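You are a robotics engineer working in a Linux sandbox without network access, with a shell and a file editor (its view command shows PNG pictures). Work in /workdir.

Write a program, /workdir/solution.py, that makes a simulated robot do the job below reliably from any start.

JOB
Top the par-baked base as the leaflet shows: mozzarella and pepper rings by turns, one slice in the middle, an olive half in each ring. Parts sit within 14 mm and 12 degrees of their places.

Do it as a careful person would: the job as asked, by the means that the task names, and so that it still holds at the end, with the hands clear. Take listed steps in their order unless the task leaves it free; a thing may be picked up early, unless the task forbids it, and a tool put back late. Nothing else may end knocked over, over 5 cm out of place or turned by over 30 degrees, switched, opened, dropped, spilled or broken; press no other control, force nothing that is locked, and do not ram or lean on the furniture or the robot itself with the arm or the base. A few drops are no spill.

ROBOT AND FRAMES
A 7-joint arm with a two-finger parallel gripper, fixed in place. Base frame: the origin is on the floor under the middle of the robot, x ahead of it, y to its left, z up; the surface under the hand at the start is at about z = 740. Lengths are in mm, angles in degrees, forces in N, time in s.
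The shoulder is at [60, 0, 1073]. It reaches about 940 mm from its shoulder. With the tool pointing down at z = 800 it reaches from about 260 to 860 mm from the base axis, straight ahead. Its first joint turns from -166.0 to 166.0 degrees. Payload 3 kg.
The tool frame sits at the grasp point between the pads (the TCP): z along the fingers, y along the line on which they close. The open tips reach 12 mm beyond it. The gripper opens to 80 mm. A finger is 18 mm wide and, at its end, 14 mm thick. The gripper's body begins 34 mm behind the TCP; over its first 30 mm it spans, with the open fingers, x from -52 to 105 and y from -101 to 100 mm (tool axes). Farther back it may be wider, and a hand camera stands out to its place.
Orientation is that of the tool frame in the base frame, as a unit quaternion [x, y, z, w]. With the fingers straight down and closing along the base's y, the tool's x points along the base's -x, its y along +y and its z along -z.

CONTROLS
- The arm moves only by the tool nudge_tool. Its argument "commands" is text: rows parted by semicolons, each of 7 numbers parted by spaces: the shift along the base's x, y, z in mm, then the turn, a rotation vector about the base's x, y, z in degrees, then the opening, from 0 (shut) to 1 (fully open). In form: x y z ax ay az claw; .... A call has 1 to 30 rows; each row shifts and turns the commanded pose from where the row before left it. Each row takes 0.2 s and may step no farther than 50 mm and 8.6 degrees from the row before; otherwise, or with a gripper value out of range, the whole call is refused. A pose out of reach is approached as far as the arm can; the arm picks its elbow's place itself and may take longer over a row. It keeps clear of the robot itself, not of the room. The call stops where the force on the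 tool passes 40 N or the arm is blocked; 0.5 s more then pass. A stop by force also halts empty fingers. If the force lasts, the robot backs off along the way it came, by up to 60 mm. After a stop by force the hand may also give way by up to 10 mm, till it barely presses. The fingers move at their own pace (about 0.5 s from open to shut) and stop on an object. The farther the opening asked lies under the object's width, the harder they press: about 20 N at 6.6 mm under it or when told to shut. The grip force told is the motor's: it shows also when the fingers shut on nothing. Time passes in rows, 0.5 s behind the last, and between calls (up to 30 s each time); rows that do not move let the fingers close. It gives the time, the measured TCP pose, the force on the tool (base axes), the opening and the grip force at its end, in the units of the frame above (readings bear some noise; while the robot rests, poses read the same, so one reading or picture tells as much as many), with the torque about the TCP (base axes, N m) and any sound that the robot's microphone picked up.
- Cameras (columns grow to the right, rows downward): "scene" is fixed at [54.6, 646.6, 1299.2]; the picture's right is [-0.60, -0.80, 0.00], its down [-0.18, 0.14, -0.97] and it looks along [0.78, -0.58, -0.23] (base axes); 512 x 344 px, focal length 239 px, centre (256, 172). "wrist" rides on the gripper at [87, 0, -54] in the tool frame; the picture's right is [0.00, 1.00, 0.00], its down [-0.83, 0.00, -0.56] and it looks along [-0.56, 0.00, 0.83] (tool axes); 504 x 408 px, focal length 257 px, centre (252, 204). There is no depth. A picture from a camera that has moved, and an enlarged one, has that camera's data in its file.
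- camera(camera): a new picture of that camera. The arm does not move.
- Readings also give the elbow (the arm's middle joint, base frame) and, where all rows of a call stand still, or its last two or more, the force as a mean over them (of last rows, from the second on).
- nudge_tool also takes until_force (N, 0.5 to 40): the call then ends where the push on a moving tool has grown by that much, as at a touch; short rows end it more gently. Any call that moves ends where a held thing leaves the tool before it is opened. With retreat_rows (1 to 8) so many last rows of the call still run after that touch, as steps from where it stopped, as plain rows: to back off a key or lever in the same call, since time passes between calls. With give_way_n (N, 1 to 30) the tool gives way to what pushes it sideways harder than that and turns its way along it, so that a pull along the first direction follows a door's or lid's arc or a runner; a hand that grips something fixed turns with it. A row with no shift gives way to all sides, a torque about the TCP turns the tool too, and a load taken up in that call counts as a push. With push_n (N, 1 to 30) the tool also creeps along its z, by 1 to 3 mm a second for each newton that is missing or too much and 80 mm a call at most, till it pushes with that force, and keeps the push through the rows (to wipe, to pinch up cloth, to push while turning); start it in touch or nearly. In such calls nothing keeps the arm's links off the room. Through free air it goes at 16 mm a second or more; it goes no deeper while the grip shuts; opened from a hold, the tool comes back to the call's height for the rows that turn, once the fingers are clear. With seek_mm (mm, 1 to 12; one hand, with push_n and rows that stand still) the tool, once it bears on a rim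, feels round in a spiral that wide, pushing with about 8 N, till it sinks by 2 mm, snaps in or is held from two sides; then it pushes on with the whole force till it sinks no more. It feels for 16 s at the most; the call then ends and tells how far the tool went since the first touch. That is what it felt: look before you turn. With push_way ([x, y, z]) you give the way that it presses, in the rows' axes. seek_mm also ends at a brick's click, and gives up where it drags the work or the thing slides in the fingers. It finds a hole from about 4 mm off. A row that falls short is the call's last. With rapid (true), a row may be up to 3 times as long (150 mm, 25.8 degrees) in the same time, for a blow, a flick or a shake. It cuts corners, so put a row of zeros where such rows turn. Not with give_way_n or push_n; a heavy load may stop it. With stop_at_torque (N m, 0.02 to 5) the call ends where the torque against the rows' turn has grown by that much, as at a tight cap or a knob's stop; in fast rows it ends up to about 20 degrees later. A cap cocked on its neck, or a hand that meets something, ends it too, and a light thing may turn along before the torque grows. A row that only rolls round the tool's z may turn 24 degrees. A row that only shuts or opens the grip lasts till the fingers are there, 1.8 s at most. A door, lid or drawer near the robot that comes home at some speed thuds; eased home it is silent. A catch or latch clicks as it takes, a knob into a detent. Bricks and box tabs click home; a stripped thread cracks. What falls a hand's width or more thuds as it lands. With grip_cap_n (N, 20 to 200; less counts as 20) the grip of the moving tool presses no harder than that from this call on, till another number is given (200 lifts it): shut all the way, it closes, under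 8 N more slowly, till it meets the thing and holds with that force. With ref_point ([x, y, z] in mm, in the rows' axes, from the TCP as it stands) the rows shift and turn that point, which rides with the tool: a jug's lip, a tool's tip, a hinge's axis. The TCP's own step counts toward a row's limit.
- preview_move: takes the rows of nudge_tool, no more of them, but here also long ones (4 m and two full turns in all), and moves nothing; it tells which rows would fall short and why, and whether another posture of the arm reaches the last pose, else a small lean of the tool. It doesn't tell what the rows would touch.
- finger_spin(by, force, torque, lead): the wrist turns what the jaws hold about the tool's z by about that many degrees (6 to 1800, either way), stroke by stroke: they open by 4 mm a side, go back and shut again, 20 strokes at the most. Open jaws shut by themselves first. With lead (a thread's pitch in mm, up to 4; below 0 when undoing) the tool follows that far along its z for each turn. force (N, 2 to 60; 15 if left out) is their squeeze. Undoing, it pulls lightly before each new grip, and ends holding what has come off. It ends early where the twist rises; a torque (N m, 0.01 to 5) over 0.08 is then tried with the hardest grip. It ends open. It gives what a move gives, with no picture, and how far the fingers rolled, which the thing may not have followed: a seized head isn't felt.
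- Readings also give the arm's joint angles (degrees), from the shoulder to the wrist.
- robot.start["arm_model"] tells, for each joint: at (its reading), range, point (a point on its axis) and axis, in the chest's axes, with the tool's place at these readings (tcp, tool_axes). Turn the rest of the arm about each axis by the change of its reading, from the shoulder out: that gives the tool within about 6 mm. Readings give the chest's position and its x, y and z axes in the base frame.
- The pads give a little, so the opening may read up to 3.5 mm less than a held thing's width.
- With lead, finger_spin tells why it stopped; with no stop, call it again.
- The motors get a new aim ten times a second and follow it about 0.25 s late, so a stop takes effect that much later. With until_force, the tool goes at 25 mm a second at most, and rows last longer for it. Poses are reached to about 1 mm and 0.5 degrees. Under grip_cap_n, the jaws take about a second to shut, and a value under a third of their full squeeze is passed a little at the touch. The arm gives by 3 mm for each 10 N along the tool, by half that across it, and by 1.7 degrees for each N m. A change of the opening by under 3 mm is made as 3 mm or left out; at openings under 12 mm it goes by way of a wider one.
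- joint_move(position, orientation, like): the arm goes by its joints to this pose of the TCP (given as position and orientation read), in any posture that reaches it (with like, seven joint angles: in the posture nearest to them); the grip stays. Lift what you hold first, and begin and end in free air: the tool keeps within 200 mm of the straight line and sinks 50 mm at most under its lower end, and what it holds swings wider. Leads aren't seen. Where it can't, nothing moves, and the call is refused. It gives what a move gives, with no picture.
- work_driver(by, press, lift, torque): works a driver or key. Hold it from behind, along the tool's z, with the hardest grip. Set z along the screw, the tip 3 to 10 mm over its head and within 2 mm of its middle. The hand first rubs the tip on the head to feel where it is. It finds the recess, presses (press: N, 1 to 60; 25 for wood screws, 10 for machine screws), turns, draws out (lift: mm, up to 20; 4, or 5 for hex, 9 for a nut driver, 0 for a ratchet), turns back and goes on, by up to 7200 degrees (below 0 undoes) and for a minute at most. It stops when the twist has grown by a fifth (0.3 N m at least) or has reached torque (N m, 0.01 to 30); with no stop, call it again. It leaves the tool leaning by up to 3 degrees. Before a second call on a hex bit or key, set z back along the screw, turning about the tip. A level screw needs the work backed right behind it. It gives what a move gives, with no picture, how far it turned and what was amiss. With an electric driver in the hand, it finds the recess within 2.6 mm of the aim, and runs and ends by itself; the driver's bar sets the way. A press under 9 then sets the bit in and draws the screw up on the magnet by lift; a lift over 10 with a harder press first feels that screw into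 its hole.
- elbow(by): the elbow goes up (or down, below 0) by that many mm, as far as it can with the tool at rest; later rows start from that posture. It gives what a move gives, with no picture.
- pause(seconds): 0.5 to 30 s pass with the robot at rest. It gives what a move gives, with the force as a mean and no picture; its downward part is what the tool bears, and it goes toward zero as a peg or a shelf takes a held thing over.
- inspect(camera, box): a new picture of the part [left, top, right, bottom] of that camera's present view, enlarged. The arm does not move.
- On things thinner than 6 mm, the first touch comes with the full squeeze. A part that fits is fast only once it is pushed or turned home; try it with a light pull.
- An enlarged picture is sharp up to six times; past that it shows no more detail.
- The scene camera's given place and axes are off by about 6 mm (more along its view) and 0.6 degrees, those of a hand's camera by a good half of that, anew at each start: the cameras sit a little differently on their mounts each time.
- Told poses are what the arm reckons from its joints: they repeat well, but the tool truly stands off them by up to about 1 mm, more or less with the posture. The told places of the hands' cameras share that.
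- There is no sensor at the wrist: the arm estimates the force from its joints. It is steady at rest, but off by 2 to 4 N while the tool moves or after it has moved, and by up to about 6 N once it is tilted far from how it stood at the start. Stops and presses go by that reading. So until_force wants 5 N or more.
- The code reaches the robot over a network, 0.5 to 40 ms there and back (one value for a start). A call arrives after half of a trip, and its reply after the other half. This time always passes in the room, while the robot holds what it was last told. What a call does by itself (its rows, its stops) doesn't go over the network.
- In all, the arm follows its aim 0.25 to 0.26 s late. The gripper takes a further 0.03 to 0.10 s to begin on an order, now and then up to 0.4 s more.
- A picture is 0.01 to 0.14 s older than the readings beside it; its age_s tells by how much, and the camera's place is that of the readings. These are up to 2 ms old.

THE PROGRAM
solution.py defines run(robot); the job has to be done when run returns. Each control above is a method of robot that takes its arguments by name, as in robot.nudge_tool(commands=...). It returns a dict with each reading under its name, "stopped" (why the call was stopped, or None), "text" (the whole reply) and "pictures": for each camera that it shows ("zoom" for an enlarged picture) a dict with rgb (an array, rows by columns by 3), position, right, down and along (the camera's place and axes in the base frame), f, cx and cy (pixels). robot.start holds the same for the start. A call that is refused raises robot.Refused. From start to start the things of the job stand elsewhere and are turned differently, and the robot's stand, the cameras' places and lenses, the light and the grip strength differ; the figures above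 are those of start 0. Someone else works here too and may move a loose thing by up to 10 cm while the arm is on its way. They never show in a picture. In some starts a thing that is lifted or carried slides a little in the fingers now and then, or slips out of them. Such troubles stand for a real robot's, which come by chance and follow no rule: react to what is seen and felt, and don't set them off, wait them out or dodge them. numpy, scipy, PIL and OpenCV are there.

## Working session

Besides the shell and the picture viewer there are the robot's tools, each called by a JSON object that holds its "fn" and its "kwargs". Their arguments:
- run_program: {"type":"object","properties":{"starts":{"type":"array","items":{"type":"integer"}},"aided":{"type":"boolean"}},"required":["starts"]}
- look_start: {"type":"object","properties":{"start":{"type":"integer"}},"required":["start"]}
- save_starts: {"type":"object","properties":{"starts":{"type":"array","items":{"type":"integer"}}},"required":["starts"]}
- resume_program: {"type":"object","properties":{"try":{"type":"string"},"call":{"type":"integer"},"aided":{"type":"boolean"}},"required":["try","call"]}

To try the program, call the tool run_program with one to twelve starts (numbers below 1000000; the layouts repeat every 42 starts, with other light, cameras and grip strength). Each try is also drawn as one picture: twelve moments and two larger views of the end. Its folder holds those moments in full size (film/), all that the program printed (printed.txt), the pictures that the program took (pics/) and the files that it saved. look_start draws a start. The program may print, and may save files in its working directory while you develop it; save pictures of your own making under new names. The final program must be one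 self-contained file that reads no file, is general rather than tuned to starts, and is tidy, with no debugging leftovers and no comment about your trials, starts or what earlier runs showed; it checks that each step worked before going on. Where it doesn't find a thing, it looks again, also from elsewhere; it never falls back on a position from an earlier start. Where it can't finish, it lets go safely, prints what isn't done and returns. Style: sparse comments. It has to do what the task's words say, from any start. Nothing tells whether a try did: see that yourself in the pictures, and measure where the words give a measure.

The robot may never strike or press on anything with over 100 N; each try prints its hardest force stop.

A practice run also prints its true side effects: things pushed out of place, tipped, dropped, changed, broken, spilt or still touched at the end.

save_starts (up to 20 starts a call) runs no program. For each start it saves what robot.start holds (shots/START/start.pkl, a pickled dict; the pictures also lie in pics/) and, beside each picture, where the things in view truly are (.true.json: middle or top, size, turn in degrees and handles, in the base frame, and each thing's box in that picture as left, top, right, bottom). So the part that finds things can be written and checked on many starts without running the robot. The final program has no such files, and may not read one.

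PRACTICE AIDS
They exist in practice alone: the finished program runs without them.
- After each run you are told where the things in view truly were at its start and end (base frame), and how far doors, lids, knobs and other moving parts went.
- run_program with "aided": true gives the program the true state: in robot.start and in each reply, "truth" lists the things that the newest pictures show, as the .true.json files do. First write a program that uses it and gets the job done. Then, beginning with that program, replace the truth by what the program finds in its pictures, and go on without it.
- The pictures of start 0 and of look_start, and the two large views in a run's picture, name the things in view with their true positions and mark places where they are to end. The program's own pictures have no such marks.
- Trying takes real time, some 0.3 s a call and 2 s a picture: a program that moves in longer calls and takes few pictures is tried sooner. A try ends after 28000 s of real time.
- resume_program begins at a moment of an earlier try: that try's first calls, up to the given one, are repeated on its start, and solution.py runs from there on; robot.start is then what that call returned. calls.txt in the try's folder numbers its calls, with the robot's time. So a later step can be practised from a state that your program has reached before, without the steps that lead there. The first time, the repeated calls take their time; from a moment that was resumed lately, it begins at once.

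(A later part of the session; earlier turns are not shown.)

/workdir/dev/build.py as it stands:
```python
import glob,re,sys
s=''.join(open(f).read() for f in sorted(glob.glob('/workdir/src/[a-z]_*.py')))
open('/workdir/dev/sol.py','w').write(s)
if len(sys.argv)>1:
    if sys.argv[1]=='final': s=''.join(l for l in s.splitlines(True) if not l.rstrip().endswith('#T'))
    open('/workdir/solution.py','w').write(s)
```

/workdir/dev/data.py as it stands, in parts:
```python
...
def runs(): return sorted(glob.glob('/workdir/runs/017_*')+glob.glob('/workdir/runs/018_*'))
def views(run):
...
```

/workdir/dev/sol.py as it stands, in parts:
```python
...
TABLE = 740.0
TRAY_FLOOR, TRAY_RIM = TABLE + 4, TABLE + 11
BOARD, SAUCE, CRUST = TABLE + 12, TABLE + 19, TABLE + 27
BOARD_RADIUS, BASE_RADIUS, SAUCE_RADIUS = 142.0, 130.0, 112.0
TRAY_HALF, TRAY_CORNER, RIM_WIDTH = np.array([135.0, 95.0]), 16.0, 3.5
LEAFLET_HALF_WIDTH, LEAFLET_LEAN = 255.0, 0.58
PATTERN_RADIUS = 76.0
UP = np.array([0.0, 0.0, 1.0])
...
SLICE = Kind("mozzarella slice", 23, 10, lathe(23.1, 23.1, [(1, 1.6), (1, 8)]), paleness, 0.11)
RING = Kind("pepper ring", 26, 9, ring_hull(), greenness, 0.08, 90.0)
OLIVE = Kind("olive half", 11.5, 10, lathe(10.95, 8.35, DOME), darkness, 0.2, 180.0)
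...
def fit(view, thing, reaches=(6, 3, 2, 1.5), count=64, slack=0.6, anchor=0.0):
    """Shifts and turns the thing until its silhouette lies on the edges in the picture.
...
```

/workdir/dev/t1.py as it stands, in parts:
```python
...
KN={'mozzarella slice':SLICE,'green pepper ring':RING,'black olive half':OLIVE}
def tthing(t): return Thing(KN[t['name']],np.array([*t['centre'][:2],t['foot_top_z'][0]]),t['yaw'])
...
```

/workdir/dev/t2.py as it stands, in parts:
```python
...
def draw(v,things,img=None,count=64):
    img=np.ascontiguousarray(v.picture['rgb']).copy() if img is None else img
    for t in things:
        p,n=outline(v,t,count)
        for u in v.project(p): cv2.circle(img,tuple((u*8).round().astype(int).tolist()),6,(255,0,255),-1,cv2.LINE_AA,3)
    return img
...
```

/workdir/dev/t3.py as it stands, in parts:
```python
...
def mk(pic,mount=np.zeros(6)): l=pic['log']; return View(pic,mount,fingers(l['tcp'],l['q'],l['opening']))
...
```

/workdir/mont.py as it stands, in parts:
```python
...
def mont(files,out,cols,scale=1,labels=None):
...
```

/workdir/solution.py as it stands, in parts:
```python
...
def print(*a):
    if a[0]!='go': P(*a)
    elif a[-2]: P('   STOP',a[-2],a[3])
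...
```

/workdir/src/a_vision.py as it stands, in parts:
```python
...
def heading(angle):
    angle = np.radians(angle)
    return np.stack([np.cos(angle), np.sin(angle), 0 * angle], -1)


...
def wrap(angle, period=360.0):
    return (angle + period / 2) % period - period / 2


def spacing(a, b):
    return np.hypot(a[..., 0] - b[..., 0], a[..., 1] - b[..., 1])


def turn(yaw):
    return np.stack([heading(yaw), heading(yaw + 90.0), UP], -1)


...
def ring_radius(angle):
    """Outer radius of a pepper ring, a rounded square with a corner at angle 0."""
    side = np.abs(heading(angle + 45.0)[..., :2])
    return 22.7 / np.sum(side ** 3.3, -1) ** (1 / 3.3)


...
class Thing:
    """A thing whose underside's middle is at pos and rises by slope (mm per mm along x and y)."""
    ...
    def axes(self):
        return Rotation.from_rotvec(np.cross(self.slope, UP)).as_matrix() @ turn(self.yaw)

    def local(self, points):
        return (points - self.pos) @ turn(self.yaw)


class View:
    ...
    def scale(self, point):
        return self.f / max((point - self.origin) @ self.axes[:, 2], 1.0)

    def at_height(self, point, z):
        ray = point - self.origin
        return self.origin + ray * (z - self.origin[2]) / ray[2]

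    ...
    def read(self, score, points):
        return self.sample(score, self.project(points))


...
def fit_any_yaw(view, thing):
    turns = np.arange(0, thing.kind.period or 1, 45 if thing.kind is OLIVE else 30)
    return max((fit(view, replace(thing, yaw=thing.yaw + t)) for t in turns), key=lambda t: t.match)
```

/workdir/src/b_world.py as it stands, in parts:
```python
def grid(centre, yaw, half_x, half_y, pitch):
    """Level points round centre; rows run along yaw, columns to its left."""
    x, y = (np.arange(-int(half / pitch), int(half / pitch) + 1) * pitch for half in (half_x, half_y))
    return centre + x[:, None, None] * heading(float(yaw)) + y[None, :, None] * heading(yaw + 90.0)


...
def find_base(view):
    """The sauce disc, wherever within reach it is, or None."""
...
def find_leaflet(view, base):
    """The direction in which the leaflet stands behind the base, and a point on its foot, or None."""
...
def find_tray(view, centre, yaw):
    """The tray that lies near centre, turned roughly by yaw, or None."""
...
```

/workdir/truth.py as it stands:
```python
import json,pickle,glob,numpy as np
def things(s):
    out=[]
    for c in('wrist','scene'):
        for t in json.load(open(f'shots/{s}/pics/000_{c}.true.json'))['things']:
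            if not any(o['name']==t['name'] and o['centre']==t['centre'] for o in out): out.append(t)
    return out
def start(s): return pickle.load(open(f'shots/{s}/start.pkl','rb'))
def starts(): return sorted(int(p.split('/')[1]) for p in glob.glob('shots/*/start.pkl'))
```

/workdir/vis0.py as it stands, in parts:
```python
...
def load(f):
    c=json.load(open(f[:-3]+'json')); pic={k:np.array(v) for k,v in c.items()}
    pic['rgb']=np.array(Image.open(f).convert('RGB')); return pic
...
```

```bash
cd /workdir; python3 -c "
import truth
m=truth.start(0)['arm_model']; print({k:(v if k!='joints' else [(j['at'],j['range']) for j in v]) for k,v in m.items()} if isinstance(m,dict) else m)" | cut -c1-900
cat >> src/b_world.py <<'EOF'


def box_distance(points, tray, corner):
    over = np.abs(tray.local(points)[..., :2]) - TRAY_HALF + corner
    return np.linalg.norm(np.maximum(over, 0), axis=-1) + np.minimum(over.max(axis=-1), 0) - corner


def part_distance(points, part):
    x, y, _ = np.moveaxis(part.local(points), -1, 0)
    r = np.hypot(x, y)
    if part.kind is RING:
        return np.abs(r - ring_radius(np.degrees(np.arctan2(y, x))) + 2.6) - 2.6
    if part.kind is OLIVE:
        return r - (r + 1e-5) / np.hypot(x / 11.5 + 1e-6, y / 9.0)
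    return r - part.kind.radius


def spot_candidates(view, kind, points, pitch):
    """Points of the grid round which the score falls outward as it does at a part of this kind."""
    inner, outer, spread = {SLICE: (14, 30, 1), RING: (21, 35, 7), OLIVE: (5, 17, 5)}[kind]
    image = view.read(kind.score, points).astype(np.float32)
    known = np.isfinite(image)
    size = 2 * int(spread / pitch / 2 + 0.5) + 1
    high = cv2.dilate(np.where(known, image, np.float32(-9)), np.ones((size, size), np.uint8))
    low = np.where(known, image, np.float32(9))
    rating = np.zeros_like(image)
    for way in heading(np.arange(12) * 30.0)[:, :2]:
        fall = (np.roll(high, np.round(way * inner / pitch).astype(int), (0, 1))
                - np.roll(low, np.round(way * outer / pitch).astype(int), (0, 1)))
        rating += np.clip(fall / kind.contrast - 0.5, 0, 2) / 24
    rating = cv2.GaussianBlur(rating, (0, 0), 3 / pitch)
    size = 2 * int(0.7 * kind.radius / pitch) + 1
    peaks = (rating > 0.42) & (rating >= cv2.dilate(rating, np.ones((size, size), np.uint8)))
    return points[peaks][np.argsort(-rating[peaks])[:12]]


def has_colour(view, part):
    """Whether the part's upper side has the colour of its kind."""
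    kind = part.kind
    angles = np.arange(24) * 15.0
    radii = ring_radius(angles) - 2.5 if kind is RING else kind.radius * np.tile([0.2, 0.4, 0.55], 8)
    top = part.pos + (heading(angles) * radii[:, None] + UP * (kind.height - 2)) @ part.axes().T
    red, green = view.read(redness, top), view.read(greenness, top)
    if np.isfinite(red).sum() < 6:
        return False
    if kind is RING:
        return np.nanmedian(green) > 0.1
    if kind is SLICE:
        return np.nanpercentile(red, 75) < 0.22 and np.nanpercentile(green, 75) < 0.1
    return (np.nanmedian(red) < 0.3 and np.nanmedian(green) < 0.1
            and np.nanmedian(view.read(darkness, top)) > np.nanmedian(view.image(darkness)[::4, ::4]) + 0.1)


class World:
    """What is known of the base, the leaflet, the trays and the toppings."""

    def __init__(self, base, facing, leaflet):
        self.base, self.facing, self.leaflet = base, facing, leaflet
        self.pattern_yaw = facing
        self.trays, self.parts = [], []

    def point(self, ahead, left):
        return self.base.pos + ahead * heading(self.facing) + left * heading(self.facing + 90)

    def solids(self, without=()):
        """The height of each solid's top, its middle and radius, and the signed distance from its footprint."""
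        base = self.base.pos
        yield BOARD, base, BOARD_RADIUS, lambda p: spacing(p, base) - BOARD_RADIUS
        yield SAUCE, base, BASE_RADIUS, lambda p: spacing(p, base) - BASE_RADIUS
        yield CRUST, base, BASE_RADIUS, lambda p: np.maximum(
            spacing(p, base) - BASE_RADIUS, SAUCE_RADIUS - spacing(p, base))
        for tray in self.trays:
            yield TRAY_FLOOR, tray.pos, 166, lambda p, t=tray: box_distance(p, t, 0)
            yield TRAY_RIM, tray.pos, 166, lambda p, t=tray: np.maximum(
                box_distance(p, t, 0), -box_distance(p, t, TRAY_CORNER) - RIM_WIDTH)
        for part in self.parts:
            if part not in without:
                top = part.pos[2] + part.kind.height + np.linalg.norm(part.slope) * part.kind.radius * 0.7
                yield top, part.pos, part.kind.radius, lambda p, t=part: part_distance(p, t)

    def heights(self, points, without=()):
        level = np.full(points.shape[:-1], TABLE)
        for top, middle, radius, distance in self.solids(without):
            if spacing(points, middle).min() < radius:
                level = np.where((distance(points) < 0) & (top > level), top, level)
        return level

    def leaflet_distance(self, points):
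        d = (points - self.leaflet) @ turn(self.facing)
        return np.maximum(LEAFLET_LEAN * d[..., 2] - d[..., 0], np.abs(d[..., 1]) - LEAFLET_HALF_WIDTH)

    def clearance(self, points, without=(), gap=1.0, far=12.0):
        """Level distance of each point from what reaches up to within gap of it, told up to far."""
        room = np.where(points[..., 2] < TABLE + gap, -far, np.minimum(self.leaflet_distance(points), far))
        for top, middle, radius, distance in self.solids(without):
            near = points[..., 2] < top + gap
            near[near] = spacing(points[near], middle) < radius + far
            room[near] = np.minimum(room[near], distance(points[near]))
        return room

    def settle(self, view, part, without=()):
        """The part moved along its line of sight to where it would come to rest."""
        kind = part.kind
        disc = grid(np.zeros(3), 0.0, kind.radius, kind.radius, kind.radius / 8).reshape(-1, 3)
        outer = spacing(disc, np.zeros(3)) / kind.radius
        foot = disc[(outer < (0.55 if kind is OLIVE else 0.82)) & (outer > (0.66 if kind is RING else -1))]
        middle = part.pos + UP * kind.height / 2

        def under(z):
            pos = view.at_height(middle, z + kind.height / 2) * [1, 1, 0]
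            return pos + UP * z, self.heights(pos + foot, without)

        for z in (TRAY_FLOOR, SAUCE, TABLE, BOARD, SAUCE + SLICE.height):
            pos, level = under(z)
            if np.all(level == z):
                return replace(part, pos=pos, slope=np.zeros(3))
        slopes = grid(np.zeros(3), 0.0, 0.6, 0.6, 0.04).reshape(-1, 3)
        z = part.pos[2]
        for _ in range(4):
            pos, level = under(z)
            rest = np.max(level - 0.85 * slopes @ foot.T, axis=1) + np.linalg.norm(slopes, axis=1)
            best = np.argmin(rest)
            z += 0.7 * (rest[best] - z)
        return replace(part, pos=under(z)[0], slope=slopes[best] * 0.85)

    def locate(self, view, part, without=()):
        """The part fitted to the picture and resting on what is under it."""
        found = fit(view, part)
        if found.match < 0.8 * found.seen and found.kind.period:
            found = fit_any_yaw(view, found)
        for _ in range(2):
            resting = self.settle(view, found, without)
            if abs(resting.pos[2] - found.pos[2]) < 0.5 and np.allclose(resting.slope, found.slope, atol=0.03):
                break
            found = fit(view, resting)
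        return found

    def hidden_by_leaflet(self, view, points):
        rays = view.origin + (points - view.origin) * np.array([0.5, 0.75, 0.9, 1.0])[:, None, None]
        return (self.leaflet_distance(rays) < 4).any(axis=0)

    def update(self, view):
        """Takes in a picture: refines the known parts, forgets those that are gone and adds new ones."""
        for part in list(self.parts):
            self.review(view, part)
        points = grid(self.point(-50, 0), self.facing, 310, 560, 2)
        points[..., 2] = np.where(spacing(points, self.base.pos) < BASE_RADIUS + 5, SAUCE, TRAY_FLOOR) + 5
        in_view = np.isfinite(view.read(redness, points)) & (spacing(points, view.origin) < 1.8 * (
            view.origin[2] - points[..., 2]))
        if not in_view.any():
            return
        rows, columns = np.nonzero(in_view)
        points = points[rows.min():rows.max() + 1, columns.min():columns.max() + 1]
        for kind in (RING, SLICE, OLIVE):
            spots = spot_candidates(view, kind, points, 2)
            for spot in spots[~self.hidden_by_leaflet(view, spots)]:
                guess = Thing(kind, spot - UP * 5)
                if self.is_known(view, guess):
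                    continue
                part = self.locate(view, fit(view, guess, (8, 4)))
                if (part.match > 0.6 and abs(part.swell) < 0.8 + 0.5 / view.scale(part.pos)
                        and has_colour(view, part) and not self.is_known(view, part)):
                    self.parts.append(part)

    def is_known(self, view, found):
        return any(part.kind is found.kind and spacing(view.at_height(found.pos, part.pos[2]), part.pos) < 9
                   for part in self.parts)

    def review(self, view, part):
        above = [p for p in self.parts if p.pos[2] >= part.pos[2] - 0.5]
        drop, away = view.origin[2] - part.pos[2], spacing(view.origin, part.pos)
        if away > 1.8 * drop or np.isnan(view.read(redness, part.pos + UP * 5 + 5 * np.eye(3))).all():
            return
        found = self.locate(view, part, above)
        moved = spacing(found.pos, part.pos) > 2.5 + 0.01 * np.hypot(drop, away)
        if found.match > 0.55 and has_colour(view, found):
            if moved or found.doubt < 1.3 * part.doubt:
                vars(part).update(vars(found))
        elif found.seen > 0.8 and away < 1.3 * drop and (moved or found.match < 0.3 or not has_colour(view, found)):
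            self.parts.remove(part)

    def places(self, kind):
        """Where the leaflet wants the parts of a kind."""
        start = self.pattern_yaw + (45 if kind is SLICE else 0)
        spots = [self.base.pos + PATTERN_RADIUS * heading(start + 90.0 * k) for k in range(4)]
        return [Thing(kind, spot, self.pattern_yaw + 90) for spot in spots + [self.base.pos] * (kind is SLICE)]

    def occupant(self, place, shift, angle):
        """The part that lies flat at a place, within that shift and angle, or None."""
        kind = place.kind
        return next((part for part in self.parts if part.kind is kind and spacing(part.pos, place.pos) < shift
                     and abs(part.pos[2] - SAUCE) < 1
                     and (not kind.period or abs(wrap(part.yaw - place.yaw, kind.period)) < angle)), None)
EOF
cd dev; python3 build.py; cat > t6.py <<'EOF'
from t3 import *; from t2 import draw; from mont import mont
import pickle,time
M=pickle.load(open('mounts.pkl','rb'))
np.set_printoptions(linewidth=200,precision=1,suppress=True)
ims=[];lab=[]
for r in runs():
    V,K=views(r); v=mk(V[0],M[r]); B=find_base(v); W=World(B,*find_leaflet(v,B))
    W.trays=[find_tray(mk(V[i],M[r]),W.point(0,s*275),W.facing) for i,s in((1,-1),(10,1))]
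    T=[tthing(t) for t in K if t['name'] in KN]; s=r[-7:]; t0=time.time(); keep=[]
    for i in range(14):
        v=mk(V[i],M[r]); W.parts=[]; W.update(v); bad=[]
        for p in W.parts:
            t=min((t for t in T if t.kind is p.kind),key=lambda t:spacing(t.pos,p.pos))
            if spacing(t.pos,p.pos)>3.5 or abs(t.pos[2]-p.pos[2])>.5: bad.append(p); s+=' [%d F %s %.1f dz%.1f m%.2f]'%(i,p.kind.name[:3],spacing(t.pos,p.pos),p.pos[2]-t.pos[2],p.match)
        for t in T:
            f=fit(v,t,(1.5,))
            if f.seen>.97 and spacing(t.pos,v.origin)<1.3*(v.origin[2]-750) and not any(spacing(t.pos,p.pos)<5 for p in W.parts): bad.append(t); s+=' [%d miss %s m%.2f c%d]'%(i,t.kind.name[:3],fit(v,t).match,has_colour(v,t))
        if bad:
            im=draw(v,bad); im[np.isnan(v.image(redness))]//=2; ims.append(im); lab.append('%s %d'%(r[-7:],i))
    t1=time.time()-t0
    W.parts=[]
    for i in range(14): W.update(mk(V[i],M[r]))
    print(s,len(W.parts),'max %.1f'%max(min(spacing(t.pos,p.pos) for t in T if t.kind is p.kind) for p in W.parts),'%.1fs'%t1)
if ims: mont(ims[:20],'/tmp/m.png',5,.75,lab)
EOF
python3 t6.py
```

```text
{'at': [-9.03, -22.0, -2.32, 154.25, -1.16, 47.85, -10.32], 'range': [[-164.0, 164.0], [-99.0, 99.0], [-164.0, 164.0], [6.0, 174.0], [-164.0, 164.0], [-33.0, 179.0], [-209.0, 119.0]], 'point': [[60.0, 0.0, 0.0], [60.0, 0.0, 0.0], [-56.9, 18.6, 293.0], [18.0, 3.3, 323.9], [351.8, -59.6, 126.7], [351.8, -59.6, 126.7], [438.2, -75.5, 19.5]], 'axis': [[0.0, 0.0, 1.0], [0.1569, 0.9876, 0.0], [-0.37, 0.0588, 0.9272], [0.1938, 0.9809, 0.0152], [0.7279, -0.1335, -0.6725], [0.1805, 0.9836, 0.0002], [-0.002, 0.0006, -1.0]], 'slides': [False, False, False, False, False, False, False], 'tcp': [438.0, -75.4, -80.5], 'tool_axes': [[-1.0, 0.0014, 0.002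], [0.0014, 1.0, 0.0006], [-0.002, 0.0006, -1.0]]}
start21 [0 F oli 54.6 dz1.6 m0.69] 13 max 1.6 4.8s
_start4 13 max 2.5 4.4s
_start6 [6 miss pep m0.69 c1] 13 max 1.0 4.6s
_start1 13 max 1.9 4.5s
start12 [6 F pep 3.9 dz0.0 m0.86] 13 max 2.6 4.9s
start13 13 max 2.1 4.9s
start14 [1 F oli 47.9 dz0.0 m0.64] 13 max 2.1 4.9s
start15 [6 miss pep m0.64 c1] 13 max 2.3 4.4s
start18 [6 F oli 3.7 dz0.0 m0.81] 13 max 2.4 4.7s
start20 13 max 1.6 4.9s
start24 13 max 1.5 4.9s
start33 [0 F moz 3.6 dz0.0 m0.80] [0 F moz 3.7 dz0.0 m0.61] 13 max 2.9 4.7s
start37 13 max 1.6 5.0s
start41 [6 F pep 3.7 dz0.0 m0.83] 13 max 2.2 5.0s
_start9 13 max 2.4 4.4s
```

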